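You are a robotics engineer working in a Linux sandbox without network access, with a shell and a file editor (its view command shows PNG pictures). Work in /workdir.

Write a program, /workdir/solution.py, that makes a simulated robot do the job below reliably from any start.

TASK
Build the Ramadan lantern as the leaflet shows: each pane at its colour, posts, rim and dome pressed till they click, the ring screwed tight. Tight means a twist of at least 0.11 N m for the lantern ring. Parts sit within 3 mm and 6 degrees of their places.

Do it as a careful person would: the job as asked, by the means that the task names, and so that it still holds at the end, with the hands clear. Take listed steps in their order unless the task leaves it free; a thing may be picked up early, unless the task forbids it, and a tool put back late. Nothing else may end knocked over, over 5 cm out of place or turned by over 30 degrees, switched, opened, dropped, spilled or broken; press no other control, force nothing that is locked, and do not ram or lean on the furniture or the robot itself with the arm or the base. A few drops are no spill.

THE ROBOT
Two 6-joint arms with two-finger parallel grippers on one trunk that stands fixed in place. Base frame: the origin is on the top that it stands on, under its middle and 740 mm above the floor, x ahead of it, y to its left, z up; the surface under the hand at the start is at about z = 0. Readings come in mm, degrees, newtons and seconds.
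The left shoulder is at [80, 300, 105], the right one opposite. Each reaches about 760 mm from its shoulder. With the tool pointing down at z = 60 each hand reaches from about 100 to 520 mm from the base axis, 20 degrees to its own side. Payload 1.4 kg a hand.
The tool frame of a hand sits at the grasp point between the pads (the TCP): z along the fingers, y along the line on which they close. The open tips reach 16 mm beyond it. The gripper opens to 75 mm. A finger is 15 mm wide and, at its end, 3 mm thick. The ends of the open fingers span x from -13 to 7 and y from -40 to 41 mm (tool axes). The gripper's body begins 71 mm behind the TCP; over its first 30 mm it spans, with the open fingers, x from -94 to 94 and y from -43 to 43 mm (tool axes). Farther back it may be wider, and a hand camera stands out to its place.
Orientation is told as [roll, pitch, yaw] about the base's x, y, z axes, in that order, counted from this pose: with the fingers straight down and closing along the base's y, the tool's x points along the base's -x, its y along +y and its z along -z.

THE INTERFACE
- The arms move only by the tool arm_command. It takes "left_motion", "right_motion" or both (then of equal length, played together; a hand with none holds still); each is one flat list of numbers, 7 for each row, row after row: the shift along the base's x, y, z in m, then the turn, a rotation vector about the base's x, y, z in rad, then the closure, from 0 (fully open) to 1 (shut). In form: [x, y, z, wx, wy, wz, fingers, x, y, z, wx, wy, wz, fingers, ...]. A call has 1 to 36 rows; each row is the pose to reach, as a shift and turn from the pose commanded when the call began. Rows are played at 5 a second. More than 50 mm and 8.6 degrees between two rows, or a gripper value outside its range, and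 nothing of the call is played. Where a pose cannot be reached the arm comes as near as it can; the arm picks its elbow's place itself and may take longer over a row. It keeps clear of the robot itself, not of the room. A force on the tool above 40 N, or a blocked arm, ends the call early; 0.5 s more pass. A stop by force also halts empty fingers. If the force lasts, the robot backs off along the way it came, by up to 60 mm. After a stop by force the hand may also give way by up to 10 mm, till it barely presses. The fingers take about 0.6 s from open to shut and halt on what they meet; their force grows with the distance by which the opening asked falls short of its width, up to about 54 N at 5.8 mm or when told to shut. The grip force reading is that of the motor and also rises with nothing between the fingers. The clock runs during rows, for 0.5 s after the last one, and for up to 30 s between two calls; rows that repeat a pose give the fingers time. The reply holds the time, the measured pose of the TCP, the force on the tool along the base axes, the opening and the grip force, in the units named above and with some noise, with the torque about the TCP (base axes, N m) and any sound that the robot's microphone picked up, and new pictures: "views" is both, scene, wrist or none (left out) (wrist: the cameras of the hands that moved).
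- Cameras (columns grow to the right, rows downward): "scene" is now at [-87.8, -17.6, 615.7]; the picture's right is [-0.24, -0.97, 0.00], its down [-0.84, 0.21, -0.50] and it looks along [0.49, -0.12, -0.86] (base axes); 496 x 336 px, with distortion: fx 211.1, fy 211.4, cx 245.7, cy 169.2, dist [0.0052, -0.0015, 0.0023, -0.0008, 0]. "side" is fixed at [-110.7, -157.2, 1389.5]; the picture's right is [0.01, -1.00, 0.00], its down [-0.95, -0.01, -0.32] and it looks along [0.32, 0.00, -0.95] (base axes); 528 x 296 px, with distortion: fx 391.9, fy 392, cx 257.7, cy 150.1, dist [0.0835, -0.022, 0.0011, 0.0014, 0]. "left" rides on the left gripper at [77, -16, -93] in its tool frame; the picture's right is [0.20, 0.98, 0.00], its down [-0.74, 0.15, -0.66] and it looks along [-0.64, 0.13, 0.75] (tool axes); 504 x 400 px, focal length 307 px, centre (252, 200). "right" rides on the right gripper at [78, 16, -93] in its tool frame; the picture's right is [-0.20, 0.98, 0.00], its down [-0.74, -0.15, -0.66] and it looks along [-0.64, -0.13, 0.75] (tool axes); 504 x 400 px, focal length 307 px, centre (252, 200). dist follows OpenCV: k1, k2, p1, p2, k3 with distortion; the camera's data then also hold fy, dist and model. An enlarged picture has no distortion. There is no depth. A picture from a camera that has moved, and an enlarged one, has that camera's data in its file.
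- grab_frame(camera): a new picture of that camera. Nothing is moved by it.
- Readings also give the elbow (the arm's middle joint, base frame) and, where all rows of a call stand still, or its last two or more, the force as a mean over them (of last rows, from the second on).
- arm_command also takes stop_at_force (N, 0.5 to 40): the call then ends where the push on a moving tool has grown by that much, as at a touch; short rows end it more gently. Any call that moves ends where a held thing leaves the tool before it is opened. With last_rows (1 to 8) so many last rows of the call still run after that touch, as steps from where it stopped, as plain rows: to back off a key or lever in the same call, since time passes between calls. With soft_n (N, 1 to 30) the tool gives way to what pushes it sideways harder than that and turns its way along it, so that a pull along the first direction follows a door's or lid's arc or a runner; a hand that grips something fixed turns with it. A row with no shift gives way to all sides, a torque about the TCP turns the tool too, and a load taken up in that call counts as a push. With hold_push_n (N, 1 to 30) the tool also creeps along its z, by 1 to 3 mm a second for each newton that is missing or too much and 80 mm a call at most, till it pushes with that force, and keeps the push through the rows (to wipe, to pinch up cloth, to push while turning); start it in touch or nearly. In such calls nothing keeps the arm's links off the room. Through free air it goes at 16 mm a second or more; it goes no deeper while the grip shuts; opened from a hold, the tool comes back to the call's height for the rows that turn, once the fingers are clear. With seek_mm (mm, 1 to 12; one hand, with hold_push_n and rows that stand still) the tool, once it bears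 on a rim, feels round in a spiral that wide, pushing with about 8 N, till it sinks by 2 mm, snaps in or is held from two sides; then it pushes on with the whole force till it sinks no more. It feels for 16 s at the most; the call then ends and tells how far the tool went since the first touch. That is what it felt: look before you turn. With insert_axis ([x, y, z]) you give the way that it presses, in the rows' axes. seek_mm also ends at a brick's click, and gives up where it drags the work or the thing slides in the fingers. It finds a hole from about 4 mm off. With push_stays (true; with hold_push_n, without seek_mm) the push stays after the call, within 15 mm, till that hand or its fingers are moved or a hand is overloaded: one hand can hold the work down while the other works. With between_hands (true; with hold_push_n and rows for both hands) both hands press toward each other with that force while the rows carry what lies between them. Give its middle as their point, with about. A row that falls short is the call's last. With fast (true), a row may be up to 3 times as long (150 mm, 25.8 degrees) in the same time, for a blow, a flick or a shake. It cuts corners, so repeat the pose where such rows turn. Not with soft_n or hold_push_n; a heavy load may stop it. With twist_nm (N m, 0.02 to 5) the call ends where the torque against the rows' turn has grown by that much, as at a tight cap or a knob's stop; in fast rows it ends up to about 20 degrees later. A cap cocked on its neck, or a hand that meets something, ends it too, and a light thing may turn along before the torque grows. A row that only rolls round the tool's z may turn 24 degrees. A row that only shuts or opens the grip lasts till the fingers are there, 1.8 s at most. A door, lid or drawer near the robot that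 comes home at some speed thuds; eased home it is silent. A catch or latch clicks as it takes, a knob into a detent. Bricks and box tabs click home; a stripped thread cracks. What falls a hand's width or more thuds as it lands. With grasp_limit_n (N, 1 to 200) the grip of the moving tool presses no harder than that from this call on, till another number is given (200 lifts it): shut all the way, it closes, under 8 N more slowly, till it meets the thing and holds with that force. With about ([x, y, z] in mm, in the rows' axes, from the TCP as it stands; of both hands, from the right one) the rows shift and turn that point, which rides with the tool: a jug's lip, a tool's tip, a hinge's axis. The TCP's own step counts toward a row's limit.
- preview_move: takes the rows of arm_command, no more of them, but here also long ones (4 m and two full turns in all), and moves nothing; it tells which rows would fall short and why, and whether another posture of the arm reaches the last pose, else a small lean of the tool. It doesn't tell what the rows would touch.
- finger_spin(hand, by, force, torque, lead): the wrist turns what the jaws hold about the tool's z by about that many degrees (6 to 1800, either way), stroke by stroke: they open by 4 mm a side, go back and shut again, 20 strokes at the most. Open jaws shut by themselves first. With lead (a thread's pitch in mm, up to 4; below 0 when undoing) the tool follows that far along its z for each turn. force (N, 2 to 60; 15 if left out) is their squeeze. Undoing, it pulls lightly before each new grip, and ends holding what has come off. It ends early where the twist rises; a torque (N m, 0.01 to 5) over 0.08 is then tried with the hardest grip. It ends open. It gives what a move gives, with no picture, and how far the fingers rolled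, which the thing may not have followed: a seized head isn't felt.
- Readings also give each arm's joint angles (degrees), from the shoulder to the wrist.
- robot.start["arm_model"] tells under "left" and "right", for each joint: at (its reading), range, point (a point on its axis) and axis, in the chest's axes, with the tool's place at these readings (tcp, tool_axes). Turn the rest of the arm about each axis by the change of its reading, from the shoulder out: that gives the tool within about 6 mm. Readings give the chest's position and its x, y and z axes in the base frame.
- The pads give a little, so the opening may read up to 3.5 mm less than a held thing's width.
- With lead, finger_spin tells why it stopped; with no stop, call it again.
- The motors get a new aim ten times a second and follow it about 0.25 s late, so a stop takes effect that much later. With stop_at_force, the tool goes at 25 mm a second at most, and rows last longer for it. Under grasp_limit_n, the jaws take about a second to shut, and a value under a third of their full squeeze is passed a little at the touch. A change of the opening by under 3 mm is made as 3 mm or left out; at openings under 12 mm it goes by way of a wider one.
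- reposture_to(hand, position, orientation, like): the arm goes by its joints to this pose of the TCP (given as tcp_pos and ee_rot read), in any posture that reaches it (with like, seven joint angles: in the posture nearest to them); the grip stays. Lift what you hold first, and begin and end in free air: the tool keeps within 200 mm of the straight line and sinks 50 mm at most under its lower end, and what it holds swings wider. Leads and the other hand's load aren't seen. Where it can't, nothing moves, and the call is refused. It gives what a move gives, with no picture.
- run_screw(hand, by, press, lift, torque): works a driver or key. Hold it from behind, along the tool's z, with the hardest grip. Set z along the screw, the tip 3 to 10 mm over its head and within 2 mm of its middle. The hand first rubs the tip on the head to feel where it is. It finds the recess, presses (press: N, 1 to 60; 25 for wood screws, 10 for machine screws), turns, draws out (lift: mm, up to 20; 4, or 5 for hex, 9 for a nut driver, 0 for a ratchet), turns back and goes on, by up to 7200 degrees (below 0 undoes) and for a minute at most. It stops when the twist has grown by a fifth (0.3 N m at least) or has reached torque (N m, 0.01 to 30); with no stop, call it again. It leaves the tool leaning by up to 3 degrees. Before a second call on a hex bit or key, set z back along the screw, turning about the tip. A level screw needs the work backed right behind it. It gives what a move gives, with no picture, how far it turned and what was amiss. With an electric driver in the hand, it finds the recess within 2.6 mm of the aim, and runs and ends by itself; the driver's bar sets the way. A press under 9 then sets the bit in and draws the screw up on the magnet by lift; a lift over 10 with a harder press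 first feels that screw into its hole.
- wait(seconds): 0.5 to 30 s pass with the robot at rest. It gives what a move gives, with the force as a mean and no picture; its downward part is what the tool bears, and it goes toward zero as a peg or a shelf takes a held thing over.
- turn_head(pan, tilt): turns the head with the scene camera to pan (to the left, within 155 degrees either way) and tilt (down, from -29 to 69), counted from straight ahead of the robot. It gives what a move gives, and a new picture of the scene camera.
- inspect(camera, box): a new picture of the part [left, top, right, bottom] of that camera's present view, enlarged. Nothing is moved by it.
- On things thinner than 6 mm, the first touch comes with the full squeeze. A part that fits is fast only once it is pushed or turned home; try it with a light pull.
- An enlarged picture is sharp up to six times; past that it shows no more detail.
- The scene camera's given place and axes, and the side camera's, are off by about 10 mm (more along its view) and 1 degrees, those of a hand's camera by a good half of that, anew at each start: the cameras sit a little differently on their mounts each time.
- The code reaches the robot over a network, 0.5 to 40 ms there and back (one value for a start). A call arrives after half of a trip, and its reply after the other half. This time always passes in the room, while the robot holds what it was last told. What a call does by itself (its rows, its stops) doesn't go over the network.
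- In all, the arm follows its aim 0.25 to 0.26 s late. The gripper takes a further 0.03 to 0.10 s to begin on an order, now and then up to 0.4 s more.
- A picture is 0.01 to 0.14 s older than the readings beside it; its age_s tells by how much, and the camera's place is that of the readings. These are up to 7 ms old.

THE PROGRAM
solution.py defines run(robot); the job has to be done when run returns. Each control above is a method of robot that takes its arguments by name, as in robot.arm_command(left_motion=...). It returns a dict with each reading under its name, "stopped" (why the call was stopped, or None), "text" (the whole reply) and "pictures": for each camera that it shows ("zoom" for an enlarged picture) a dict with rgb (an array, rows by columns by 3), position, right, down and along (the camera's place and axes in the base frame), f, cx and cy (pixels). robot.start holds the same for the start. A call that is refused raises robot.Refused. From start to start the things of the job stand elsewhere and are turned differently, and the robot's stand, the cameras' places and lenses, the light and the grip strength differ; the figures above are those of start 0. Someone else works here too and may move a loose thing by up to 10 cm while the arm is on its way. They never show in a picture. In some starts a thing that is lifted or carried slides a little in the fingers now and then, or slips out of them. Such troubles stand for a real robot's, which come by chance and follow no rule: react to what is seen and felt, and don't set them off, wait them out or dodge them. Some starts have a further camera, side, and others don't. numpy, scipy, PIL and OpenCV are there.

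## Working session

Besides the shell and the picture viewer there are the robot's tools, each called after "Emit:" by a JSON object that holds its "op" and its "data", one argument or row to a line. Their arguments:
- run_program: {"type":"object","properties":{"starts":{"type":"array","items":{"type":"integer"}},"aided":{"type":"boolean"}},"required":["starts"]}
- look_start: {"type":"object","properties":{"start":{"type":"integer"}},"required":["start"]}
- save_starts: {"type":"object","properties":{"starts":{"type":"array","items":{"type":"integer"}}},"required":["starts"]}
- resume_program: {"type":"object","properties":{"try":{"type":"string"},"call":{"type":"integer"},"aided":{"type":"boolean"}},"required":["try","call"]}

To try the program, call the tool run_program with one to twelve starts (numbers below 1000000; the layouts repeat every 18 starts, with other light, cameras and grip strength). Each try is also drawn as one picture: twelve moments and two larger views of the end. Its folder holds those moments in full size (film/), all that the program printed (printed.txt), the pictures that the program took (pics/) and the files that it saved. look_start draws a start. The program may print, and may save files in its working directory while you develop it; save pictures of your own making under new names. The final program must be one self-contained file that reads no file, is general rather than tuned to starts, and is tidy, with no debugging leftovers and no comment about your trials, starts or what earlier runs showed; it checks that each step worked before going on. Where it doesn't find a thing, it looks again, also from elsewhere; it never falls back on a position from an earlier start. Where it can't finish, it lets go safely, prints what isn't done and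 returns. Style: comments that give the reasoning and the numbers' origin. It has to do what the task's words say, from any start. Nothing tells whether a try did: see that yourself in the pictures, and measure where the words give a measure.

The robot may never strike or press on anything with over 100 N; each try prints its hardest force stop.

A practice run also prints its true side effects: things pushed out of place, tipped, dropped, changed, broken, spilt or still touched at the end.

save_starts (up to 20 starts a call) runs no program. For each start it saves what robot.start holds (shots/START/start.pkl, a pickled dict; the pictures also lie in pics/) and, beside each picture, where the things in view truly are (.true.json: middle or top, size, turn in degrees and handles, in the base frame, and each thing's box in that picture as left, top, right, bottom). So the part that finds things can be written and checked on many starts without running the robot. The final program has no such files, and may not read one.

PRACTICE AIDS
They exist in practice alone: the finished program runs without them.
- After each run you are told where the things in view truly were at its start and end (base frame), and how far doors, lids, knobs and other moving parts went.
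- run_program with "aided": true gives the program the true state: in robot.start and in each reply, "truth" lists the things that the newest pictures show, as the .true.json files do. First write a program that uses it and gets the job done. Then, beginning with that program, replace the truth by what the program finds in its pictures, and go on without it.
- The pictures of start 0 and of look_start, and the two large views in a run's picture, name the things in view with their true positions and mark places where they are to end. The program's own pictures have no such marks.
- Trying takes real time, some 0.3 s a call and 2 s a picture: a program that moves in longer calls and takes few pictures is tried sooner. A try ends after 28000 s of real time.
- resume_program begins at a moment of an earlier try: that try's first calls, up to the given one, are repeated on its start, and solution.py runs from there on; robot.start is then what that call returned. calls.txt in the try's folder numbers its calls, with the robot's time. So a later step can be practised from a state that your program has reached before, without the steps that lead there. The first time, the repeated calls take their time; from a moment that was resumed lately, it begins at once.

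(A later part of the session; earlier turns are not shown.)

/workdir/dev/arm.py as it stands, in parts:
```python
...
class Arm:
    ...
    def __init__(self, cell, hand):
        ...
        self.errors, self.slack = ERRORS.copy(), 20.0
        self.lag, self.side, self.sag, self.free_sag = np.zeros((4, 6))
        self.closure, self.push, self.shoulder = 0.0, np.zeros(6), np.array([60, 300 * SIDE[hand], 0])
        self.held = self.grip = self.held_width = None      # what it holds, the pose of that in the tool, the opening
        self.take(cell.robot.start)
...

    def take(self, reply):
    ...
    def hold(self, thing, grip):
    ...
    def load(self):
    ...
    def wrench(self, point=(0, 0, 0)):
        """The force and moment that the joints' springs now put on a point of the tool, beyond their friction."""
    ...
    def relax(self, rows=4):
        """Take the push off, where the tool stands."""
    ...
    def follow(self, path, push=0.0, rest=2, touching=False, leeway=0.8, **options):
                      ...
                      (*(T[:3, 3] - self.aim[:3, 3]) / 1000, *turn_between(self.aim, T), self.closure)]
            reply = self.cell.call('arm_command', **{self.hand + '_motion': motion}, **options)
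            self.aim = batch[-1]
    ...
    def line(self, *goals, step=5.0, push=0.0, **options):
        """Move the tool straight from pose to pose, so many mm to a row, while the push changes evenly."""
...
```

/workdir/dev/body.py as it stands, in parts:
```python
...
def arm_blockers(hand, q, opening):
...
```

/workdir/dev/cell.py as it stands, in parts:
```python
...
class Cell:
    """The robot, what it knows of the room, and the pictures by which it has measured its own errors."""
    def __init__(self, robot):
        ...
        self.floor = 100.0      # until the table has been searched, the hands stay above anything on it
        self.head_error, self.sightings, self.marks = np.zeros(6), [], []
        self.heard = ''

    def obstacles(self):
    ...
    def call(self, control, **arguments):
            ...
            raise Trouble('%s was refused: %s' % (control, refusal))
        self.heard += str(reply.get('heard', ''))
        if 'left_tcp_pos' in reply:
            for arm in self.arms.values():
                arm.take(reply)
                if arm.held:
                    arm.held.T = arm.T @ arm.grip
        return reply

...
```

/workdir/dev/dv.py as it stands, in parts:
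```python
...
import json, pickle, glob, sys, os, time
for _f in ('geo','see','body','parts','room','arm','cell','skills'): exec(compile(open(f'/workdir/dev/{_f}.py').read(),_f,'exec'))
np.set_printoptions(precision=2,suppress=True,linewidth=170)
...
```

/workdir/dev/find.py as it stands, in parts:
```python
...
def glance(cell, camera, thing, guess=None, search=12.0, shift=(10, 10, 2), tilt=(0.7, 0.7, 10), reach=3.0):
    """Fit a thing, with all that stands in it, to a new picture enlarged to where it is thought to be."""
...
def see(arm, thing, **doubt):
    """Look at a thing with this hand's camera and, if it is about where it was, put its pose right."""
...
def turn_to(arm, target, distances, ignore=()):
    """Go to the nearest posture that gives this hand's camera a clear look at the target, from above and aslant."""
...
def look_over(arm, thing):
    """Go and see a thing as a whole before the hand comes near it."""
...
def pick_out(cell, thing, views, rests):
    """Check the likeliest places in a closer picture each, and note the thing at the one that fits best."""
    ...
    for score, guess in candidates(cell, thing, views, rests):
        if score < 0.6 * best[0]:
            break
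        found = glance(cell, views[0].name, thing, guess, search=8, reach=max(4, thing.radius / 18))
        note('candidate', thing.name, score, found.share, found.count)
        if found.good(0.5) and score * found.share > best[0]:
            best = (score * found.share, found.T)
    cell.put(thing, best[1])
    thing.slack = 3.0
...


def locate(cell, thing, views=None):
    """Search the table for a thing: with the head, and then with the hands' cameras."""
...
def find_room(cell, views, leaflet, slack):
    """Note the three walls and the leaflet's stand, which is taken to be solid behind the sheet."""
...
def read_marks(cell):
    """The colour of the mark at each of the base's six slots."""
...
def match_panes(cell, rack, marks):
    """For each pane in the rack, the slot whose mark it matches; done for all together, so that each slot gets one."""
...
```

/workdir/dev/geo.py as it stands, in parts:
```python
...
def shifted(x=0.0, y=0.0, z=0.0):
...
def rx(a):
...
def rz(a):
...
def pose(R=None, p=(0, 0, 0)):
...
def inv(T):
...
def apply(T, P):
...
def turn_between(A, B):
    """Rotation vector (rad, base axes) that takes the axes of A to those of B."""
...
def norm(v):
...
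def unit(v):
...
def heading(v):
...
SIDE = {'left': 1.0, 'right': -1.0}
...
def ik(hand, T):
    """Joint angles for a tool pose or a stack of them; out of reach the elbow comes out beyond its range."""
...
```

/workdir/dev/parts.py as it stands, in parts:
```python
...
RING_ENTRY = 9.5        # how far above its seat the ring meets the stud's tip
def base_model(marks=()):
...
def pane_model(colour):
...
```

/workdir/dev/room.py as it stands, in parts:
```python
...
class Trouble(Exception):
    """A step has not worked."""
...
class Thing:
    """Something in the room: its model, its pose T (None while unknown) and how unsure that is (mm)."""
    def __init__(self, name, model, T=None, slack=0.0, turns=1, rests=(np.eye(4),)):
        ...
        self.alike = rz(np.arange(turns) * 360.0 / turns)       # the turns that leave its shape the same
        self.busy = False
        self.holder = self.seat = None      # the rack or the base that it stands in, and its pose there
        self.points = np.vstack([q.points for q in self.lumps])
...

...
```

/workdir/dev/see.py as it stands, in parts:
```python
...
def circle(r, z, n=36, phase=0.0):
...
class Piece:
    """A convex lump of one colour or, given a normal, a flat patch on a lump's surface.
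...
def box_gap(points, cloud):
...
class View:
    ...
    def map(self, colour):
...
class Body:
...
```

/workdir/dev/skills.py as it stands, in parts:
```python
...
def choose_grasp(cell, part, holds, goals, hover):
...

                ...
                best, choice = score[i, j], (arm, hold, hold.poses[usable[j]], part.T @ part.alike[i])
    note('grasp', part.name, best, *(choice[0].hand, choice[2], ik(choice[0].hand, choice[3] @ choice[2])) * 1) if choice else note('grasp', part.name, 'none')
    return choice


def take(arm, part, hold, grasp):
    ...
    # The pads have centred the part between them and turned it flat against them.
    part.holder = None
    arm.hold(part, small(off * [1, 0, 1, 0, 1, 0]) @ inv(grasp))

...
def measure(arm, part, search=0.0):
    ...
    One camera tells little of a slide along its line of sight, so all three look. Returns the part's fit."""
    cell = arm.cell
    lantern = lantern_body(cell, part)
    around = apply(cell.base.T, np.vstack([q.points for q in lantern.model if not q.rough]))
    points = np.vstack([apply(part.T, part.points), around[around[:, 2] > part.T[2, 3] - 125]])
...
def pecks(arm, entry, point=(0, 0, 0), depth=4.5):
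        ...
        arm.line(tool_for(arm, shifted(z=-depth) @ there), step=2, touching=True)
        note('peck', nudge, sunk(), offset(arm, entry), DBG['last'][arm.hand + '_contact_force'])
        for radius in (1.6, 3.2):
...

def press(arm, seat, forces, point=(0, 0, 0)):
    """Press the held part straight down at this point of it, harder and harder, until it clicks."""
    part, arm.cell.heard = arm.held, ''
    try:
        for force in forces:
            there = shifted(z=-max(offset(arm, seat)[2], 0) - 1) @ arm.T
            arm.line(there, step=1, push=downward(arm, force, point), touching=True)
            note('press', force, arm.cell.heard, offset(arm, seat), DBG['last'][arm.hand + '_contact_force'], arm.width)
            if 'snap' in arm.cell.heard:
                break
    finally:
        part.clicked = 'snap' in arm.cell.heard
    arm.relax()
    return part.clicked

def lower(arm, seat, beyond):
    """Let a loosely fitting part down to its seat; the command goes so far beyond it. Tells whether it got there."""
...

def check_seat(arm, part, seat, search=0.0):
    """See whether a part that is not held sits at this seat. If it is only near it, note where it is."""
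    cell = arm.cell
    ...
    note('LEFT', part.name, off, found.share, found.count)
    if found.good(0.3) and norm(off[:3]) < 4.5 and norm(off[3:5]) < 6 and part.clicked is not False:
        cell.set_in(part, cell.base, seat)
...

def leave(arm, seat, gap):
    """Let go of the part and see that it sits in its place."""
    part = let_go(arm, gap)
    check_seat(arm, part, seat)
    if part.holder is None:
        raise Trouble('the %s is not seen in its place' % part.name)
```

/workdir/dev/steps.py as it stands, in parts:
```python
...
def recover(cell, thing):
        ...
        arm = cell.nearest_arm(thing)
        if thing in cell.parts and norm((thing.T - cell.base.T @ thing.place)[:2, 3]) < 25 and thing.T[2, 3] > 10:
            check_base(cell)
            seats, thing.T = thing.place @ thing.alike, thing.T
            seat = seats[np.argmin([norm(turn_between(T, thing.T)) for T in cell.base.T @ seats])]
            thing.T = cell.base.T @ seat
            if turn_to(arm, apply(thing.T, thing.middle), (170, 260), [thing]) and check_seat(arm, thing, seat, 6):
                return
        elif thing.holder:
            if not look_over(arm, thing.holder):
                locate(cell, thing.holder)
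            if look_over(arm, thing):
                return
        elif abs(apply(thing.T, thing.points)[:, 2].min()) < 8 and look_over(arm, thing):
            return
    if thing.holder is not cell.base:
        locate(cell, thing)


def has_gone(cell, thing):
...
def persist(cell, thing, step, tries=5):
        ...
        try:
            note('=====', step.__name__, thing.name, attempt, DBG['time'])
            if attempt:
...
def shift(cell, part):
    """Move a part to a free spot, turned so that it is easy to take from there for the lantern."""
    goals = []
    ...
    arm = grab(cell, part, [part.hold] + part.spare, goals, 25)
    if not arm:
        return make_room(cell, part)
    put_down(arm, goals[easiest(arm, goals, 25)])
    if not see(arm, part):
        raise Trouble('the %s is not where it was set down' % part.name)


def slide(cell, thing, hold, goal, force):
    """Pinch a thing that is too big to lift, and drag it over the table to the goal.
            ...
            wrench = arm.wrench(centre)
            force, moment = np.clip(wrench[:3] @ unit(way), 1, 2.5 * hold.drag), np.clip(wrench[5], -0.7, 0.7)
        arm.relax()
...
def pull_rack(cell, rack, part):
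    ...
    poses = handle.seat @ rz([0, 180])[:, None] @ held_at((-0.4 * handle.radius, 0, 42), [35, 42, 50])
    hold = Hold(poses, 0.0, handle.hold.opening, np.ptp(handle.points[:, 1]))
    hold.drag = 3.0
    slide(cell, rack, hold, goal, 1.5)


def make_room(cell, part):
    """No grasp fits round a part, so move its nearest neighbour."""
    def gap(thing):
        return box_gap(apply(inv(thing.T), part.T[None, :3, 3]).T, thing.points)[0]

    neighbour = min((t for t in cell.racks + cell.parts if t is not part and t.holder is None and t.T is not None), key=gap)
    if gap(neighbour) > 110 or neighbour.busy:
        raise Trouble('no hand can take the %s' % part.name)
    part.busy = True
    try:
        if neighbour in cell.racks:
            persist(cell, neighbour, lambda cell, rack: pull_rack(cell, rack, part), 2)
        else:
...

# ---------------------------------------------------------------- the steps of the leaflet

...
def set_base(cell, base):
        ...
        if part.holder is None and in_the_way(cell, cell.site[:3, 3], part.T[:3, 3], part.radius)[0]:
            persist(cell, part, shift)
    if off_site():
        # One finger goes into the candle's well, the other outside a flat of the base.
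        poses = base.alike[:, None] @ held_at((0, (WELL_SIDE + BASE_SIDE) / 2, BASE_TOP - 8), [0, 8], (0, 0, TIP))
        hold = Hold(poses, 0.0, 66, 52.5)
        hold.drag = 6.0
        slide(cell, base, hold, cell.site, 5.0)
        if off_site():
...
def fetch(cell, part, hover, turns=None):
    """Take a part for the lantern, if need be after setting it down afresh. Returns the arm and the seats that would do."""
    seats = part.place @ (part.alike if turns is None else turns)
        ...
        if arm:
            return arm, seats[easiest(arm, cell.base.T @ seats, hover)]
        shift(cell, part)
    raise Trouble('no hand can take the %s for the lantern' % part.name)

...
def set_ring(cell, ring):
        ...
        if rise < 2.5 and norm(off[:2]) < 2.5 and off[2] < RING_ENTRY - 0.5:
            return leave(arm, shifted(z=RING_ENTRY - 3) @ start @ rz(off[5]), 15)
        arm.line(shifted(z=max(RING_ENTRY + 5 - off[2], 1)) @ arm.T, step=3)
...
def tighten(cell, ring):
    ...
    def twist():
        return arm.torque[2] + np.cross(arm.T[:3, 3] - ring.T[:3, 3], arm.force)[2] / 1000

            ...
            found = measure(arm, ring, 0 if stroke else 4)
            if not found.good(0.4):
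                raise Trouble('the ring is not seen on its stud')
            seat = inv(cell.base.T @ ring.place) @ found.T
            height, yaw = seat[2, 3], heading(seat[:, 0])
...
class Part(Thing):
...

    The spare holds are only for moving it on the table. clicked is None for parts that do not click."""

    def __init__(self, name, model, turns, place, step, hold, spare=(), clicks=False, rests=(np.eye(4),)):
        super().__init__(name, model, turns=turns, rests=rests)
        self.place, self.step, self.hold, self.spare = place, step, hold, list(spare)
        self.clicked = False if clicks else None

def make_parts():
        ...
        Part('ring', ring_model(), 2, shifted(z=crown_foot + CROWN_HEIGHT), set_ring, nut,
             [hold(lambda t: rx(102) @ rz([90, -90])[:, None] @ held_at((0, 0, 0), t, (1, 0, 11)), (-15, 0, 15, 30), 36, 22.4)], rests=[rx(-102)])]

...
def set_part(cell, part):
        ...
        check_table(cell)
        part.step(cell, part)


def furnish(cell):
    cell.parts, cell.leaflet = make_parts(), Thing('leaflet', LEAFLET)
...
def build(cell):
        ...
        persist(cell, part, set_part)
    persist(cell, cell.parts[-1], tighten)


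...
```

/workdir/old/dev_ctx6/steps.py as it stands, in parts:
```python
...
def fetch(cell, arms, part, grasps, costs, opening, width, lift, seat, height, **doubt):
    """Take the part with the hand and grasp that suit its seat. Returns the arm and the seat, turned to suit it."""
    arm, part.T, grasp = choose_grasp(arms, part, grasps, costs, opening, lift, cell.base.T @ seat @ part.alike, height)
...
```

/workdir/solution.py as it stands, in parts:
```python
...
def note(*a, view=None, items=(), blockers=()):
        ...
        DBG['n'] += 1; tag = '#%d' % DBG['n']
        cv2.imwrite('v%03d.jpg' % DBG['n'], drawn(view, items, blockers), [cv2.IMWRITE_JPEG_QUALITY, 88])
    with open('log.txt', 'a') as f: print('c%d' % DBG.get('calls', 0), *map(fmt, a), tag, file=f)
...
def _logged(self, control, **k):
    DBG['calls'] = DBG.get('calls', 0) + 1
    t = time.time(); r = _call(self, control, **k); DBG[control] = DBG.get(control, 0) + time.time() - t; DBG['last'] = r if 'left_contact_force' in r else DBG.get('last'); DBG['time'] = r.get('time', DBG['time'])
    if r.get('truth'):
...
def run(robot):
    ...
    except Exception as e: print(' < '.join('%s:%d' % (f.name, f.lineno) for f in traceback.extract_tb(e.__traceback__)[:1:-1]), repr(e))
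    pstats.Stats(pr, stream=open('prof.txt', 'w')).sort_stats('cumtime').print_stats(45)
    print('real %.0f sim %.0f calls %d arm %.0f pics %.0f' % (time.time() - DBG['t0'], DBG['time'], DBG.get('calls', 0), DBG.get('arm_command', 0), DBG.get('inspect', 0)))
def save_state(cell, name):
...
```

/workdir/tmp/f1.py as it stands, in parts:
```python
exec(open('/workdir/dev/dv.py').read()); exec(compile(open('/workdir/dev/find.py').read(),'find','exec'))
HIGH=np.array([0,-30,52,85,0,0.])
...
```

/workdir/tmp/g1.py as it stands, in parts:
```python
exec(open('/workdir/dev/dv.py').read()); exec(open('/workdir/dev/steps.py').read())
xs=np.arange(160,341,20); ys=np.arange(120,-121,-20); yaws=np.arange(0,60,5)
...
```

```bash
cd /workdir && python3 - <<'E'
def sub(f,a,b):
    s=open(f).read(); assert s.count(a)==1,(f,a,s.count(a)); open(f,'w').write(s.replace(a,b))
sub('dev/cell.py',"""        self.heard += str(reply.get('heard', ''))
        if 'left_tcp_pos' in reply:
            for arm in self.arms.values():
                arm.take(reply)
                if arm.held:
                    arm.held.T = arm.T @ arm.grip
""","""        for arm in self.arms.values() if 'left_tcp_pos' in reply else ():
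            arm.take(reply)
            if arm.held:
                arm.held.T = arm.T @ arm.grip
                arm.held.clicked |= 'snap' in str(reply.get('heard'))
""")
sub('dev/cell.py',"        self.heard = ''\n","")
sub('dev/room.py',"        self.busy = False\n","        self.home, self.clicked = None, False      # where it was first seen, and whether it has clicked in\n")
s=open('dev/skills.py').read(); i=s.index('def press('); j=s.index('def lower(')
s=s[:i]+'''def press(arm, seat, forces, point=(0, 0, 0)):
    """Press the held part straight down at this point of it, harder and harder, until it clicks."""
    for force in forces:
        there = shifted(z=-max(offset(arm, seat)[2], 0) - 1) @ arm.T
        arm.line(there, step=1, push=downward(arm, force, point), touching=True)
        note('press', force, arm.held.clicked, offset(arm, seat), arm.force, arm.width)
        if arm.held.clicked:
            break
    arm.relax()
    return arm.held.clicked


'''+s[j:]
s=s.replace("DBG['last'][arm.hand + '_contact_force']","arm.force")
open('dev/skills.py','w').write(s)
sub('dev/skills.py',"def check_seat(arm, part, seat, search=0.0):\n    \"\"\"See whether a part that is not held sits at this seat.","def check_seat(arm, part, search=0.0):\n    \"\"\"See whether a part that is not held sits at the seat that it was brought to.")
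sub('dev/skills.py',"    cell = arm.cell\n    part.holder, part.T = None, cell.base.T @ seat\n","    cell, seat = arm.cell, part.seat\n    part.holder, part.T = None, cell.base.T @ seat\n")
sub('dev/skills.py',"part.clicked is not False:","(part.clicked or not part.clicks):")
sub('dev/skills.py',"def leave(arm, seat, gap):","def leave(arm, gap):")
sub('dev/skills.py',"    check_seat(arm, part, seat)\n","    check_seat(arm, part)\n")
sub('dev/skills.py',"    part.holder = None\n    arm.hold(","    part.holder, part.seat, part.clicked = None, None, False\n    arm.hold(")
f='dev/steps.py'
s=open(f).read().replace("leave(arm, seat, ","leave(arm, ").replace("DBG['last'][arm.hand + '_contact_force']","arm.force"); open(f,'w').write(s)
sub(f,"""        if thing in cell.parts and norm((thing.T - cell.base.T @ thing.place)[:2, 3]) < 25 and thing.T[2, 3] > 10:
            check_base(cell)
            seats, thing.T = thing.place @ thing.alike, thing.T
            seat = seats[np.argmin([norm(turn_between(T, thing.T)) for T in cell.base.T @ seats])]
            thing.T = cell.base.T @ seat
            if turn_to(arm, apply(thing.T, thing.middle), (170, 260), [thing]) and check_seat(arm, thing, seat, 6):
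                return
        elif thing.holder:
            if not look_over(arm, thing.holder):
                locate(cell, thing.holder)
            if look_over(arm, thing):
                return
""","""        if thing.holder:
            if not look_over(arm, thing.holder):
                locate(cell, thing.holder)
            if look_over(arm, thing):
                return
        elif thing.seat is not None and norm((thing.T - cell.base.T @ thing.seat)[:2, 3]) < 25:
            check_base(cell)
            thing.T = cell.base.T @ thing.seat
            if turn_to(arm, apply(thing.T, thing.middle), (170, 260), [thing]) and check_seat(arm, thing, 6):
                return
""")
sub(f,"np.clip(wrench[:3] @ unit(way), 1, 2.5 * hold.drag)","np.clip(wrench[:3] @ unit(way), 1, 14)")
sub(f,"""    hold = Hold(poses, 0.0, handle.hold.opening, np.ptp(handle.points[:, 1]))
    hold.drag = 3.0
    slide(cell, rack, hold, goal, 1.5)""","""    width = np.ptp(handle.points[:, 1])
    slide(cell, rack, Hold(poses, 0.0, width + 12, width), goal, 1.5)""")
sub(f,"""        hold = Hold(poses, 0.0, 66, 52.5)
        hold.drag = 6.0
        slide(cell, base, hold, cell.site, 5.0)""","""        slide(cell, base, Hold(poses, 0.0, 66, 52.5), cell.site, 5.0)""")
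s=open(f).read(); i=s.index('def make_room('); j=s.index('# ---------------------------------------------------------------- the steps of')
s=s[:i]+'''def make_room(cell, part):
    """No grasp fits round a part, so move its nearest neighbour."""
    def gap(thing):
        return box_gap(apply(inv(thing.T), part.T[None, :3, 3]).T, thing.points)[0]

    neighbour = min((t for t in cell.racks + cell.parts if t is not part and t.holder is None and t.T is not None), key=gap)
    if gap(neighbour) > 110:
        raise Trouble('no hand can take the %s' % part.name)
    persist(cell, neighbour, functools.partial(pull_rack, part=part) if neighbour in cell.racks else shift, 2)


'''+s[j:]
open(f,'w').write(s)
sub(f,"""    if not arm:
        return make_room(cell, part)
    put_down(arm, goals[easiest(arm, goals, 25)])
    if not see(arm, part):
        raise Trouble('the %s is not where it was set down' % part.name)
""","""    if arm:
        put_down(arm, goals[easiest(arm, goals, 25)])
        if not see(arm, part):
            raise Trouble('the %s is not where it was set down' % part.name)
    return arm is not None
""")
sub(f,"so that it is easy to take from there for the lantern.\"\"\"","so that it is easy to take from there. Tells whether any grasp would do.\"\"\"")
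sub(f,"""            return arm, seats[easiest(arm, cell.base.T @ seats, hover)]
        shift(cell, part)
""","""            part.seat = seats[easiest(arm, cell.base.T @ seats, hover)]
            return arm, part.seat
        if part.holder or not shift(cell, part):
            make_room(cell, part)
""")
sub(f,"Returns the arm and the seats that would do.","Returns the arm and the seat, turned to suit it.")
sub(f,"""            persist(cell, part, shift)
    if off_site():""","""            if not persist(cell, part, shift):
                raise Trouble('the %s cannot be moved out of the way' % part.name)
    if off_site():""")
sub(f,"note('=====', step.__name__,","note('=====', getattr(step, '__name__', 'pull'),")
sub(f,"            return leave(arm, shifted(z=RING_ENTRY - 3) @ start @ rz(off[5]), 15)","            ring.seat = shifted(z=RING_ENTRY - 3) @ start @ rz(off[5])\n            return leave(arm, 15)")
sub(f,"""            if not found.good(0.4):
                raise""","""            if not found.good(0.4):
                ring.holder = None
                raise""")
sub(f,"The spare holds are only for moving it on the table. clicked is None for parts that do not click.","The spare holds are only for moving it on the table.")
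sub(f,"""        self.place, self.step, self.hold, self.spare = place, step, hold, list(spare)
        self.clicked = False if clicks else None""","""        self.place, self.step, self.hold, self.spare, self.clicks = place, step, hold, list(spare), clicks""")
sub(f,"rx(102) @ rz([90, -90])[:, None]","shifted(z=6) @ rx(102) @ rz([90, -90])[:, None]")
sub(f,"""        part.step(cell, part)
""","""        part.step(cell, part)
    if part.step is set_ring:
        tighten(cell, part)
""")
sub(f,"    persist(cell, cell.parts[-1], tighten)\n","")
sub('dev/skills.py',"""    note('grasp', part.name, best, *(choice[0].hand, choice[2], ik(choice[0].hand, choice[3] @ choice[2])) * 1) if choice else note('grasp', part.name, 'none')
""","""    note('grasp', part.name, best, *((choice[0].hand, choice[2], ik(choice[0].hand, choice[3] @ choice[2])) if choice else ()))
""")
E
cat > dev/dbg.py <<'E'
# ---- dev only
import pickle, time, traceback, os
np.set_printoptions(precision=2, suppress=True, linewidth=200)
DBG = dict(n=0, t0=time.time(), truth={}, time=0, calls=0, draw=True, stop=None, go_on=True)
def show(T): return np.r_[T[:3, 3], Rot.from_matrix(T[:3, :3]).as_euler('xyz', degrees=True)]
def fmt(a):
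    if isinstance(a, tuple): a = np.array(a, float)
    if isinstance(a, np.ndarray): return ' '.join(str((show(a) if a.shape == (4, 4) else a).round(1 if a.size and np.abs(a).max() > 2 else 2)).split()).replace('[ ', '[').replace(' ]', ']').replace('. ', ' ')
    return '%.2f' % a if isinstance(a, float) else str(a)
def where(e): return ' < '.join('%s:%d' % (f.name, f.lineno) for f in traceback.extract_tb(e.__traceback__)[:0:-1][:7])
def drawn(v, items, blockers=()):
    im = np.clip(v.rgb[:, :, ::-1] * 1.25, 0, 255).astype(np.uint8).copy()
    for model, T, *bl in items:
        P, n, c = outline(v, model, T, bl[0] if bl else blockers)
        if not len(P): continue
        uv = v.project(apply(T, P)); off, cl = find_edges(v, uv, n, c, 3); kk = v.f / max(60, np.median(v.depth(apply(T, P))))
        for p, o, k in zip(uv, off, cl):
            cv2.circle(im, tuple(np.round(p * 8).astype(int)), 6, (0, 255, 0) if k > 0.17 and abs(o) < max(1.2, .4 * kk) else (255, 0, 255), -1, cv2.LINE_AA, 3)
    return im
def note(*a, view=None, items=(), blockers=()):
    tag = ''
    if view is not None and DBG['draw']:
        DBG['n'] += 1; tag = '#%d@%d' % (DBG['n'], view.call)
        cv2.imwrite('v%03d.jpg' % DBG['n'], drawn(view, items, blockers), [cv2.IMWRITE_JPEG_QUALITY, 85])
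    with open('log.txt', 'a') as f: print('c%d' % DBG['calls'], *map(fmt, a), tag, file=f)
_call = Cell.call
def _logged(self, control, **k):
    DBG['calls'] += 1
    t = time.time(); r = _call(self, control, **k); DBG[control] = DBG.get(control, 0) + time.time() - t; DBG['last'] = r if 'left_contact_force' in r else DBG.get('last'); DBG['time'] = r.get('time', DBG['time'])
    if r.get('truth'):
        with open('truth.txt', 'a') as f: print(DBG['calls'], [(t['name'], t.get('centre'), t.get('yaw'), t.get('size')) for t in (r['truth']['things'] if isinstance(r['truth'], dict) else r['truth'])], file=f)
    extra = [l for l in r['text'].split('\n') if not l.startswith(('time', 'left_', 'right_', 'chest', 'head', 'right j', 'left j'))]
    if control == 'arm_command' and (extra or r['stopped']) or r.get('heard'): note('  TEXT', extra)
    return r
Cell.call = _logged
_look = Cell.look
def _looked(self, *a, **k):
    v = _look(self, *a, **k); v.call = DBG['calls']; return v
Cell.look = _looked
def save_state(cell, name):
    plain = lambda o, keys: {k: getattr(o, k) for k in keys if hasattr(o, k)}
    ix = lambda t: cell.things.index(t) if t else None
    st = dict(calls=DBG['calls'], cell=dict(plain(cell, ('floor', 'head_error', 'sightings', 'marks', 'site')), lens={k: {**{a: b for a, b in v.items() if a != 'rgb'}, 'rgb': np.zeros(v['rgb'].shape[:2] + (0,))} for k, v in cell.lens.items()}),
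              arms={h: dict(plain(a, ('errors', 'slack', 'lag', 'side', 'sag', 'free_sag', 'closure', 'grip', 'push', 'aim', 'mount', 'q', 'width', 'held_width')), held=ix(a.held)) for h, a in cell.arms.items()},
              things=[dict(plain(t, ('name', 'T', 'slack', 'seat', 'place', 'home', 'clicked')), holder=ix(t.holder), colours=[q.colour for q in t.model]) for t in cell.things],
              walls=[(w.name, w.points, w.T, w.slack) for w in cell.walls])
    pickle.dump(st, open('s%04d_%s.pkl' % (DBG['calls'], name.replace(' ', '_')), 'wb'))
def load_state(cell, path):
    st = pickle.load(open(path, 'rb')); DBG['calls'] = st['calls']; cell.__dict__.update(st['cell'])
    cell.walls = [Thing(n, [Piece(None, P)], T, s) for n, P, T, s in st['walls']]
    for t, d in zip(cell.things, st['things']):
        colours = d.pop('colours'); t.__dict__.update(d); t.holder = None if d['holder'] is None else cell.things[d['holder']]
        if t is cell.base: t.model = base_model(colours[2::2])
        elif t.name.endswith('pane'): t.model = pane_model(colours[0])
    for h, a in cell.arms.items():
        a.__dict__.update(st['arms'][h]); a.held = None if a.held is None else cell.things[a.held]
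class Enough(BaseException): pass
_persist = persist
def persist(cell, thing, step, tries=5):
    top = not DBG.get('depth'); DBG['depth'] = DBG.get('depth', 0) + 1
    def guarded(cell, thing):
        save_state(cell, thing.name)
        try: return step(cell, thing)
        except Trouble: raise
        except Exception as e: note('CRASH', repr(e), where(e)); raise Trouble('CRASH ' + repr(e) + where(e))
    guarded.__name__ = getattr(step, '__name__', 'pull')
    try:
        if top and DBG['stop'] and thing.name.endswith(DBG['stop']): raise Enough
        return _persist(cell, thing, guarded, tries)
    except Trouble:
        if not (top and DBG['go_on'] and thing.name.endswith(('candle', 'pane'))): raise
        print('SKIPPED', thing.name); note('SKIPPED', thing.name); clear_hands(cell); cell.parts.remove(thing)
    finally: DBG['depth'] -= 1
def run(robot):
    import cProfile, pstats
    pr = cProfile.Profile(); cell = Cell(robot); furnish(cell); DBG['cell'] = cell
    try:
        try: pr.runcall(main, cell); print('BUILT'); note('BUILT')
        except Trouble as e: print('GAVE UP', e); note('GAVE UP', e)
        except Enough: print('ENOUGH')
        save_state(cell, 'end'); clear_hands(cell)
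    except Exception as e: print('CRASH', where(e), repr(e)); note('CRASH', repr(e), where(e))
    pstats.Stats(pr, stream=open('prof.txt', 'w')).sort_stats('cumtime').print_stats(45)
    print('real %.0f sim %.0f calls %d arm %.0f pics %.0f' % (time.time() - DBG['t0'], DBG['time'], DBG['calls'], DBG.get('arm_command', 0), DBG.get('inspect', 0)))
    if DBG['stop']: robot.turn_head(pan=150, tilt=-20)
def main(cell): build(cell)
E
cat > b.sh <<'E'
#!/bin/sh
cd /workdir; ./build.sh geo.py see.py body.py parts.py room.py arm.py cell.py find.py skills.py steps.py dbg.py ${1:+$1.py}
E
./b.sh
sed -i "s/('geo','see','body','parts','room','arm','cell','skills')/('geo','see','body','parts','room','arm','cell','find','skills','steps')/" dev/dv.py
cat > tmp/lay.py <<'E'
exec(open('/workdir/dev/dv.py').read())
HIGH=np.array([0,-30,52,85,0,0.]); bl=[b for h in SIDE for b in arm_blockers(h,HIGH,75)]
def note(*a,**k): pass
out={}
for d in sorted(glob.glob('/workdir/runs/038_*')):
    n=int(d[-2:])%18
    views=[load(d+'/pics/%03d_zoom'%k,bl) for k in range(5,13)]; ov=load(d+'/pics/015_zoom',bl); o2=load(d+'/pics/013_zoom',bl)
    for v in views+[ov]: v.name='scene'
    tr=json.load(open(glob.glob(f'/workdir/shots/{n}/pics/*scene.true.json')[0]))['things']
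    class R: start=pickle.load(open(f'/workdir/shots/{n}/start.pkl','rb'))
    cell=Cell(R); furnish(cell)
    for a in cell.arms.values(): a.q=HIGH
    def look(name,points=None,border=8,box=None):
        if points is None: return ov
        for group in (views,[o2],[ov]):
            ok=[v for v in group if v.inside(v.project(points)).all()]
            if ok: return ok[0]
        return ov
    cell.look=look
    txt=[]
    def note(*a,**k):
        if a[0]=='candidate': txt.append('%s %.2f/%.2f'%(a[1][:6],a[2],a[3]))
    t=time.time()
    try:
        find_room(cell,views,cell.leaflet,2.)
        for th in [cell.base]+cell.racks+sorted((p for p in cell.parts if p.holder is None),key=lambda p:-p.radius):
            if not pick_out(cell,th,views,th.rests): txt.append('MISSING '+th.name)
        marks=read_marks(cell); slots=match_panes(cell,cell.racks[0],marks)
    except Trouble as e: txt.append('TROUBLE '+str(e))
    print(n,'%.0fs'%(time.time()-t),' | '.join(txt),''.join(m[0] for m in marks),slots)
    F={t.name:t.T for t in cell.things if t.T is not None and t.holder is None and t.name!='mast'}
    by=lambda s:[t for t in tr if s in t['name']]
    true={k:np.mean([t['centre'][:2] for t in by(s)],0) for k,s in (('base','base'),('rim','rim'),('pane rack','pane'),('post rack','post'),('crown','crown'),('candle','candle')) if by(s)}
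    ks=[k for k in true if k in F]
    A=np.array([np.r_[F[k][:2,3],1] for k in ks]); b=np.array([true[k]-F[k][:2,3] for k in ks])
    A0=A-np.r_[A[:,:2].mean(0),0]; M=np.linalg.solve(A0.T@A0+np.diag([3e3,3e3,0]),A0.T@b)
    fix=lambda p:p+(np.r_[p,1]-np.r_[A[:,:2].mean(0),0])@M
    L={}
    for k,T in F.items():
        L[k]=shifted(*true.get(k,fix(T[:2,3])))@rz(heading(T[:,0]))
    if 'ring' in L: L['ring']=L['ring']@pose(rx(-102),(0,0,cell.parts[-1].rests[0][2,3]))
    L['leaflet']=shifted(*L['leaflet'][:2,3]); L['pane rack']=shifted(*true['pane rack'])@rz(by('pane')[0]['yaw']); L['post rack']=shifted(*true['post rack'])@rz(by('post')[0]['yaw']+90)
    L['base']=shifted(*true['base'])@rz(by('base')[0]['yaw']); L['candle']=shifted(*true['candle'])
    W=[norm(w.T[:2,3]) for w in cell.walls[1:]]
    L['walls']=(fix([W[0],100])[0],fix([350,W[1]])[1],fix([300,-W[2]])[1]); out[n]=L
    print('    walls',np.round(L['walls']),'leaflet',L['leaflet'][:2,3].round(),'err',np.abs(A0@M-b).max().round(1))
pickle.dump(out,open('/workdir/tmp/layouts.pkl','wb'))
E
python3 tmp/lay.py
```

```text
0 7s leafle 0.49/0.84 | leafle 0.25/0.31 | base 0.66/0.95 | pane r 0.51/0.87 | pane r 0.36/0.60 | pane r 0.34/0.59 | post r 0.50/0.56 | post r 0.42/0.48 | post r 0.41/0.33 | rim 0.68/0.75 | dome 0.56/0.73 | ring 0.53/0.66 | crown 0.62/1.00 | candle 0.38/0.74 gbrgbr [1 4 0 3 2 5]
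    walls [ 552.  428. -696.] leaflet [ 433. -408.] err 1.7
1 7s leafle 0.45/0.85 | base 0.60/0.88 | pane r 0.47/0.82 | pane r 0.35/0.57 | pane r 0.26/0.54 | post r 0.60/0.57 | post r 0.44/0.37 | post r 0.42/0.61 | rim 0.60/0.85 | dome 0.38/0.69 | ring 0.57/0.81 | crown 0.68/1.00 | candle 0.32/0.60 | MISSING candle brgbrg [1 4 2 5 0 3]
    walls [ 543.  430. -695.] leaflet [ 423. -462.] err 1.5Traceback (most recent call last):
  File "/workdir/tmp/lay.py", line 28, in <module>
    marks=read_marks(cell); slots=match_panes(cell,cell.racks[0],marks)
  File "find", line 210, in read_marks
  File "geo", line 58, in apply
TypeError: 'NoneType' object is not subscriptable
```

```bash
cd /workdir && sed -i "s/except Trouble as e: txt.append('TROUBLE '+str(e))/except Exception as e: txt.append('TROUBLE '+str(e))/; s/txt.append('%s %.2f\/%.2f'%(a\[1\]\[:6\],a\[2\],a\[3\]))/txt.append('%s %.2f\/%.2f\/%d'%(a[1][:4],a[2],a[3],a[4]))/" tmp/lay.py && sed -i "s/    L\['base'\]=shifted/    L['base']=shifted/" tmp/lay.py && python3 tmp/lay.py
```

```text
0 7s leaf 0.49/0.84/113 | leaf 0.25/0.31/31 | base 0.66/0.95/207 | pane 0.51/0.87/248 | pane 0.36/0.60/162 | pane 0.34/0.59/168 | post 0.50/0.56/68 | post 0.42/0.48/120 | post 0.41/0.33/39 | rim 0.68/0.75/117 | dome 0.56/0.73/91 | ring 0.53/0.66/74 | crow 0.62/1.00/33 | cand 0.38/0.74/29 gbrgbr [1 4 0 3 2 5]
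    walls [ 552.  428. -696.] leaflet [ 433. -408.] err 1.7
1 7s leaf 0.45/0.85/114 | base 0.60/0.88/193 | pane 0.47/0.82/239 | pane 0.35/0.57/164 | pane 0.26/0.54/156 | post 0.60/0.57/70 | post 0.44/0.37/45 | post 0.42/0.61/154 | rim 0.60/0.85/117 | dome 0.38/0.69/88 | ring 0.57/0.81/101 | crow 0.68/1.00/34 | cand 0.32/0.60/24 | MISSING candle brgbrg [1 4 2 5 0 3]
    walls [ 543.  430. -695.] leaflet [ 423. -462.] err 1.5
2 8s leaf 0.43/0.63/56 | leaf 0.25/0.35/23 | leaf 0.22/0.36/17 | base 0.54/0.48/105 | base 0.12/0.13/28 | MISSING base | pane 0.45/0.67/192 | pane 0.29/0.37/103 | pane 0.29/0.45/130 | post 0.55/0.83/122 | post 0.48/0.68/126 | post 0.44/0.60/83 | rim 0.53/0.64/87 | rim 0.26/0.27/39 | dome 0.43/0.53/91 | dome 0.30/0.28/35 | dome 0.19/0.23/31 | ring 0.61/0.71/122 | crow 0.64/1.00/35 | cand 0.41/0.72/28 | TROUBLE 'NoneType' object is not subscriptable brgbrg [1 4 2 5 0 3]
    walls [ 547.  433. -694.] leaflet [ 421. -410.] err 1.8
3 7s leaf 0.59/0.99/173 | base 0.61/0.70/81 | pane 0.63/0.99/74 | pane 0.42/0.49/108 | post 0.51/0.92/237 | post 0.42/0.67/152 | post 0.36/0.52/71 | rim 0.68/0.96/135 | dome 0.32/0.80/118 | dome 0.18/0.10/15 | ring 0.66/0.80/129 | crow 0.62/1.00/33 | cand 0.41/0.71/30 rgbrgb [0 3 1 4 2 5]
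    walls [ 548.  627. -500.] leaflet [ 419. -263.] err 2.2
4 8s leaf 0.50/0.82/75 | leaf 0.29/0.59/39 | base 0.63/0.96/205 | pane 0.46/0.78/228 | pane 0.34/0.52/151 | pane 0.25/0.49/144 | post 0.53/0.82/128 | post 0.45/0.56/85 | post 0.44/0.50/126 | rim 0.61/0.67/99 | dome 0.49/0.85/139 | ring 0.67/0.63/113 | crow 0.55/0.97/35 | cand 0.36/0.84/36 brgbrg [0 3 2 5 1 4]
    walls [ 549.  427. -698.] leaflet [ 432. -408.] err 3.5
7 8s leaf 0.49/1.00/140 | base 0.66/0.96/204 | pane 0.52/0.89/259 | pane 0.37/0.60/61 | post 0.63/0.79/97 | post 0.52/0.67/148 | post 0.51/0.49/59 | rim 0.62/0.91/116 | dome 0.48/0.79/104 | ring 0.61/0.59/80 | ring 0.23/0.43/26 | crow 0.54/1.00/32 | cand 0.32/0.66/27 brgbrg [0 3 2 5 1 4]
    walls [ 545.  429. -702.] leaflet [ 428. -410.] err 2.2
8 6s leaf 0.47/1.00/149 | base 0.60/0.99/212 | pane 0.56/0.87/255 | pane 0.39/0.61/64 | pane 0.33/0.60/179 | post 0.60/0.68/86 | post 0.53/0.66/150 | post 0.46/0.50/59 | rim 0.64/0.95/127 | dome 0.41/0.81/117 | dome 0.21/0.19/14 | ring 0.58/0.78/130 | crow 0.53/1.00/33 | cand 0.42/0.80/32 | cand 0.21/0.30/12 brgbrg [1 4 2 5 0 3]
    walls [ 548.  475. -650.] leaflet [ 427. -357.] err 2.8
9 7s leaf 0.47/0.60/83 | leaf 0.27/0.23/24 | leaf 0.23/0.30/20 | base 0.52/0.62/133 | pane 0.51/0.76/223 | pane 0.34/0.53/63 | pane 0.29/0.41/121 | post 0.55/0.86/128 | post 0.48/0.26/31 | post 0.44/0.73/107 | rim 0.52/0.71/97 | dome 0.39/0.58/87 | ring 0.62/0.75/109 | crow 0.62/1.00/31 | cand 0.39/0.82/32 gbrgbr [1 4 0 3 2 5]
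    walls [ 545.  424. -677.] leaflet [ 421. -387.] err 25.8
10 7s leaf 0.55/0.96/138 | base 0.58/0.87/194 | pane 0.42/0.62/183 | pane 0.38/0.56/63 | pane 0.26/0.42/126 | post 0.54/0.38/45 | post 0.48/0.78/146 | post 0.41/0.26/28 | rim 0.55/0.71/100 | dome 0.40/0.65/81 | ring 0.50/0.78/117 | crow 0.57/1.00/32 | cand 0.31/0.83/24 | cand 0.13/0.19/8 | MISSING candle rgbrgb [0 3 1 4 2 5]
    walls [ 549.  477. -625.] leaflet [ 425. -310.] err 37.4
13 7s leaf 0.44/0.71/126 | leaf 0.27/0.30/22 | leaf 0.21/0.44/19 | base 0.61/0.96/217 | pane 0.52/0.91/235 | pane 0.38/0.58/50 | post 0.52/0.86/124 | post 0.43/0.48/98 | post 0.30/0.57/82 | rim 0.63/0.82/121 | dome 0.63/0.76/119 | ring 0.59/0.63/98 | crow 0.58/0.97/32 | cand 0.40/0.76/29 | cand 0.23/0.15/5 rgbrgb [2 5 1 4 0 3]
    walls [ 499.  475. -658.] leaflet [ 375. -357.] err 2.9
15 8s leaf 0.51/0.99/143 | base 0.60/0.95/216 | pane 0.58/0.96/67 | pane 0.37/0.48/32 | post 0.55/0.39/44 | post 0.50/0.71/152 | post 0.36/0.24/27 | rim 0.62/0.93/116 | dome 0.46/0.84/119 | ring 0.61/0.78/91 | crow 0.67/0.97/32 | cand 0.35/0.84/31 brgbrg [1 4 2 5 0 3]
    walls [ 544.  424. -588.] leaflet [ 426. -275.] err 22.0
17 8s leaf 0.43/1.00/136 | base 0.63/0.94/209 | pane 0.53/0.85/251 | pane 0.38/0.58/167 | pane 0.30/0.55/162 | post 0.49/0.83/104 | post 0.42/0.51/61 | post 0.37/0.64/155 | rim 0.68/0.66/101 | dome 0.49/0.82/112 | ring 0.56/0.61/74 | crow 0.65/1.00/32 | cand 0.22/0.90/26 | cand 0.17/0.20/7 rgbrgb [0 3 1 4 2 5]
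    walls [ 545.  429. -698.] leaflet [ 432. -434.] err 2.1
```

```bash
cd /workdir && python3 - <<'E'
def sub(f,a,b):
    s=open(f).read(); assert s.count(a)==1,(f,a,s.count(a)); open(f,'w').write(s.replace(a,b))
sub('dev/find.py',"""        found = glance(cell, views[0].name, thing, guess, search=8, reach=max(4, thing.radius / 18))
        note('candidate', thing.name, score, found.share, found.count)
        if found.good(0.5) and score * found.share > best[0]:
            best = (score * found.share, found.T)
""","""        found = glance(cell, views[0].name, thing, guess, 8, 12, (1.5, 1.5, 10), max(4, thing.radius / 18))
        note('candidate', thing.name, score, found.share, found.count)
        if found.good(0.5, 20) and score * found.share ** 2 > best[0]:
            # The fit was free to leave the table, since the camera's place is unsure; the line of sight leads back to it.
            eye, seen, meant = found.view.o, apply(found.T, thing.middle), apply(guess, thing.middle)
            spot = eye + (seen - eye) * (meant - eye)[2] / (seen - eye)[2]
            best = (score * found.share ** 2, shifted(*spot) @ rz(np.degrees(found.x[5])) @ shifted(*-meant) @ guess)
""")
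sub('dev/find.py',"        if score < 0.6 * best[0]:\n","        if score < best[0]:\n")
E
python3 tmp/lay.py | cut -c1-330
```

```text
0 8s leaf 0.49/1.00/136 | base 0.66/1.00/216 | pane 0.51/0.89/255 | post 0.50/0.55/67 | post 0.41/0.57/143 | post 0.41/0.32/38 | rim 0.68/0.87/129 | dome 0.56/0.77/99 | ring 0.53/0.71/80 | crow 0.62/1.00/33 | cand 0.38/0.74/29 gbrgbr [1 4 0 3 2 5]
    walls [ 550.  427. -696.] leaflet [ 431. -412.] err 0.9
1 7s leaf 0.45/1.00/134 | base 0.60/0.90/199 | pane 0.47/0.88/252 | post 0.60/0.59/72 | post 0.44/0.38/46 | post 0.42/0.62/153 | rim 0.60/0.85/116 | dome 0.38/0.82/103 | ring 0.57/0.81/100 | crow 0.68/1.00/34 | cand 0.32/0.59/24 | cand 0.13/0.17/6 brgbrg [1 4 2 5 0 3]
    walls [ 542.  430. -695.] leaflet [ 421. -460.] err 3.0
2 7s leaf 0.43/0.87/78 | base 0.54/0.98/212 | pane 0.45/0.90/250 | post 0.55/0.86/125 | post 0.49/0.84/147 | post 0.44/0.62/87 | rim 0.53/0.83/110 | dome 0.43/0.87/141 | ring 0.61/0.67/119 | crow 0.64/1.00/35 | cand 0.41/0.74/29 gbrgbr [1 4 0 3 2 5]
    walls [ 548.  433. -694.] leaflet [ 422. -408.] err 2.3
3 7s leaf 0.59/0.98/172 | base 0.61/0.68/79 | pane 0.63/0.99/72 | post 0.51/0.89/231 | post 0.42/0.67/153 | rim 0.68/0.96/135 | dome 0.32/0.83/122 | ring 0.66/0.80/131 | crow 0.62/1.00/33 | cand 0.41/0.71/30 rgbrgb [0 3 1 4 2 5]
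    walls [ 549.  627. -500.] leaflet [ 415. -261.] err 2.5
4 8s leaf 0.50/1.00/91 | base 0.63/0.96/207 | pane 0.46/0.82/239 | pane 0.34/0.57/165 | post 0.53/0.89/139 | post 0.45/0.57/86 | post 0.43/0.59/153 | rim 0.61/0.75/106 | dome 0.49/0.92/150 | ring 0.67/0.61/111 | crow 0.55/1.00/36 | cand 0.36/0.84/36 brgbrg [0 3 2 5 1 4]
    walls [ 547.  428. -697.] leaflet [ 431. -411.] err 2.7
7 7s leaf 0.49/1.00/139 | base 0.66/0.96/206 | pane 0.52/0.88/254 | post 0.63/0.73/91 | post 0.52/0.68/153 | post 0.51/0.51/62 | rim 0.62/0.92/117 | dome 0.48/0.81/107 | ring 0.61/0.63/87 | crow 0.54/1.00/32 | cand 0.32/0.66/27 brgbrg [0 3 2 5 1 4]
    walls [ 546.  430. -702.] leaflet [ 427. -408.] err 2.7
8 6s leaf 0.47/1.00/149 | base 0.60/0.98/211 | pane 0.56/0.87/256 | post 0.60/0.70/88 | post 0.52/0.63/153 | post 0.46/0.49/58 | rim 0.64/0.95/127 | dome 0.41/0.81/118 | ring 0.58/0.82/134 | crow 0.53/1.00/33 | cand 0.42/0.78/31 brgbrg [1 4 2 5 0 3]
    walls [ 549.  475. -650.] leaflet [ 430. -359.] err 2.4
9 6s leaf 0.47/0.93/128 | base 0.52/0.99/212 | pane 0.51/0.87/251 | post 0.55/0.89/129 | post 0.48/0.26/31 | post 0.45/0.86/116 | rim 0.52/0.82/108 | dome 0.39/0.79/116 | ring 0.62/0.73/106 | crow 0.62/1.00/31 | cand 0.39/0.82/32 gbrgbr [1 4 0 3 2 5]
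    walls [ 546.  423. -678.] leaflet [ 422. -385.] err 25.6
10 6s leaf 0.55/0.99/143 | base 0.58/0.98/215 | pane 0.42/0.86/249 | pane 0.38/0.57/65 | post 0.54/0.39/46 | post 0.48/0.79/149 | post 0.41/0.27/29 | rim 0.55/0.91/123 | dome 0.40/0.84/104 | ring 0.50/0.77/113 | crow 0.57/1.00/32 | cand 0.31/0.83/24 rgbrgb [0 3 1 4 2 5]
    walls [ 549.  465. -620.] leaflet [ 425. -316.] err 51.1
13 6s leaf 0.44/1.00/123 | base 0.61/0.98/219 | pane 0.52/0.92/239 | post 0.52/0.85/126 | post 0.42/0.71/149 | rim 0.63/0.88/126 | dome 0.63/0.83/129 | ring 0.59/0.67/106 | crow 0.58/1.00/33 | cand 0.40/0.76/29 | cand 0.28/0.17/6 rgbrgb [2 5 1 4 0 3]
    walls [ 497.  474. -657.] leaflet [ 380. -363.] err 2.2
15 6s leaf 0.51/0.99/143 | base 0.60/0.94/213 | pane 0.58/0.94/66 | post 0.55/0.39/47 | post 0.50/0.67/151 | post 0.36/0.24/27 | rim 0.62/0.94/116 | dome 0.46/0.84/115 | ring 0.61/0.75/86 | crow 0.67/0.97/32 | cand 0.35/0.84/31 brgbrg [1 4 2 5 0 3]
    walls [ 544.  425. -588.] leaflet [ 426. -275.] err 22.3
17 6s leaf 0.43/1.00/136 | base 0.63/0.95/212 | pane 0.53/0.87/254 | post 0.49/0.82/103 | post 0.42/0.53/63 | post 0.37/0.64/155 | rim 0.68/0.86/129 | dome 0.49/0.84/115 | ring 0.56/0.60/73 | crow 0.65/1.00/32 | cand 0.24/0.92/34 rgbrgb [0 3 1 4 2 5]
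    walls [ 546.  429. -698.] leaflet [ 430. -432.] err 2.5
```

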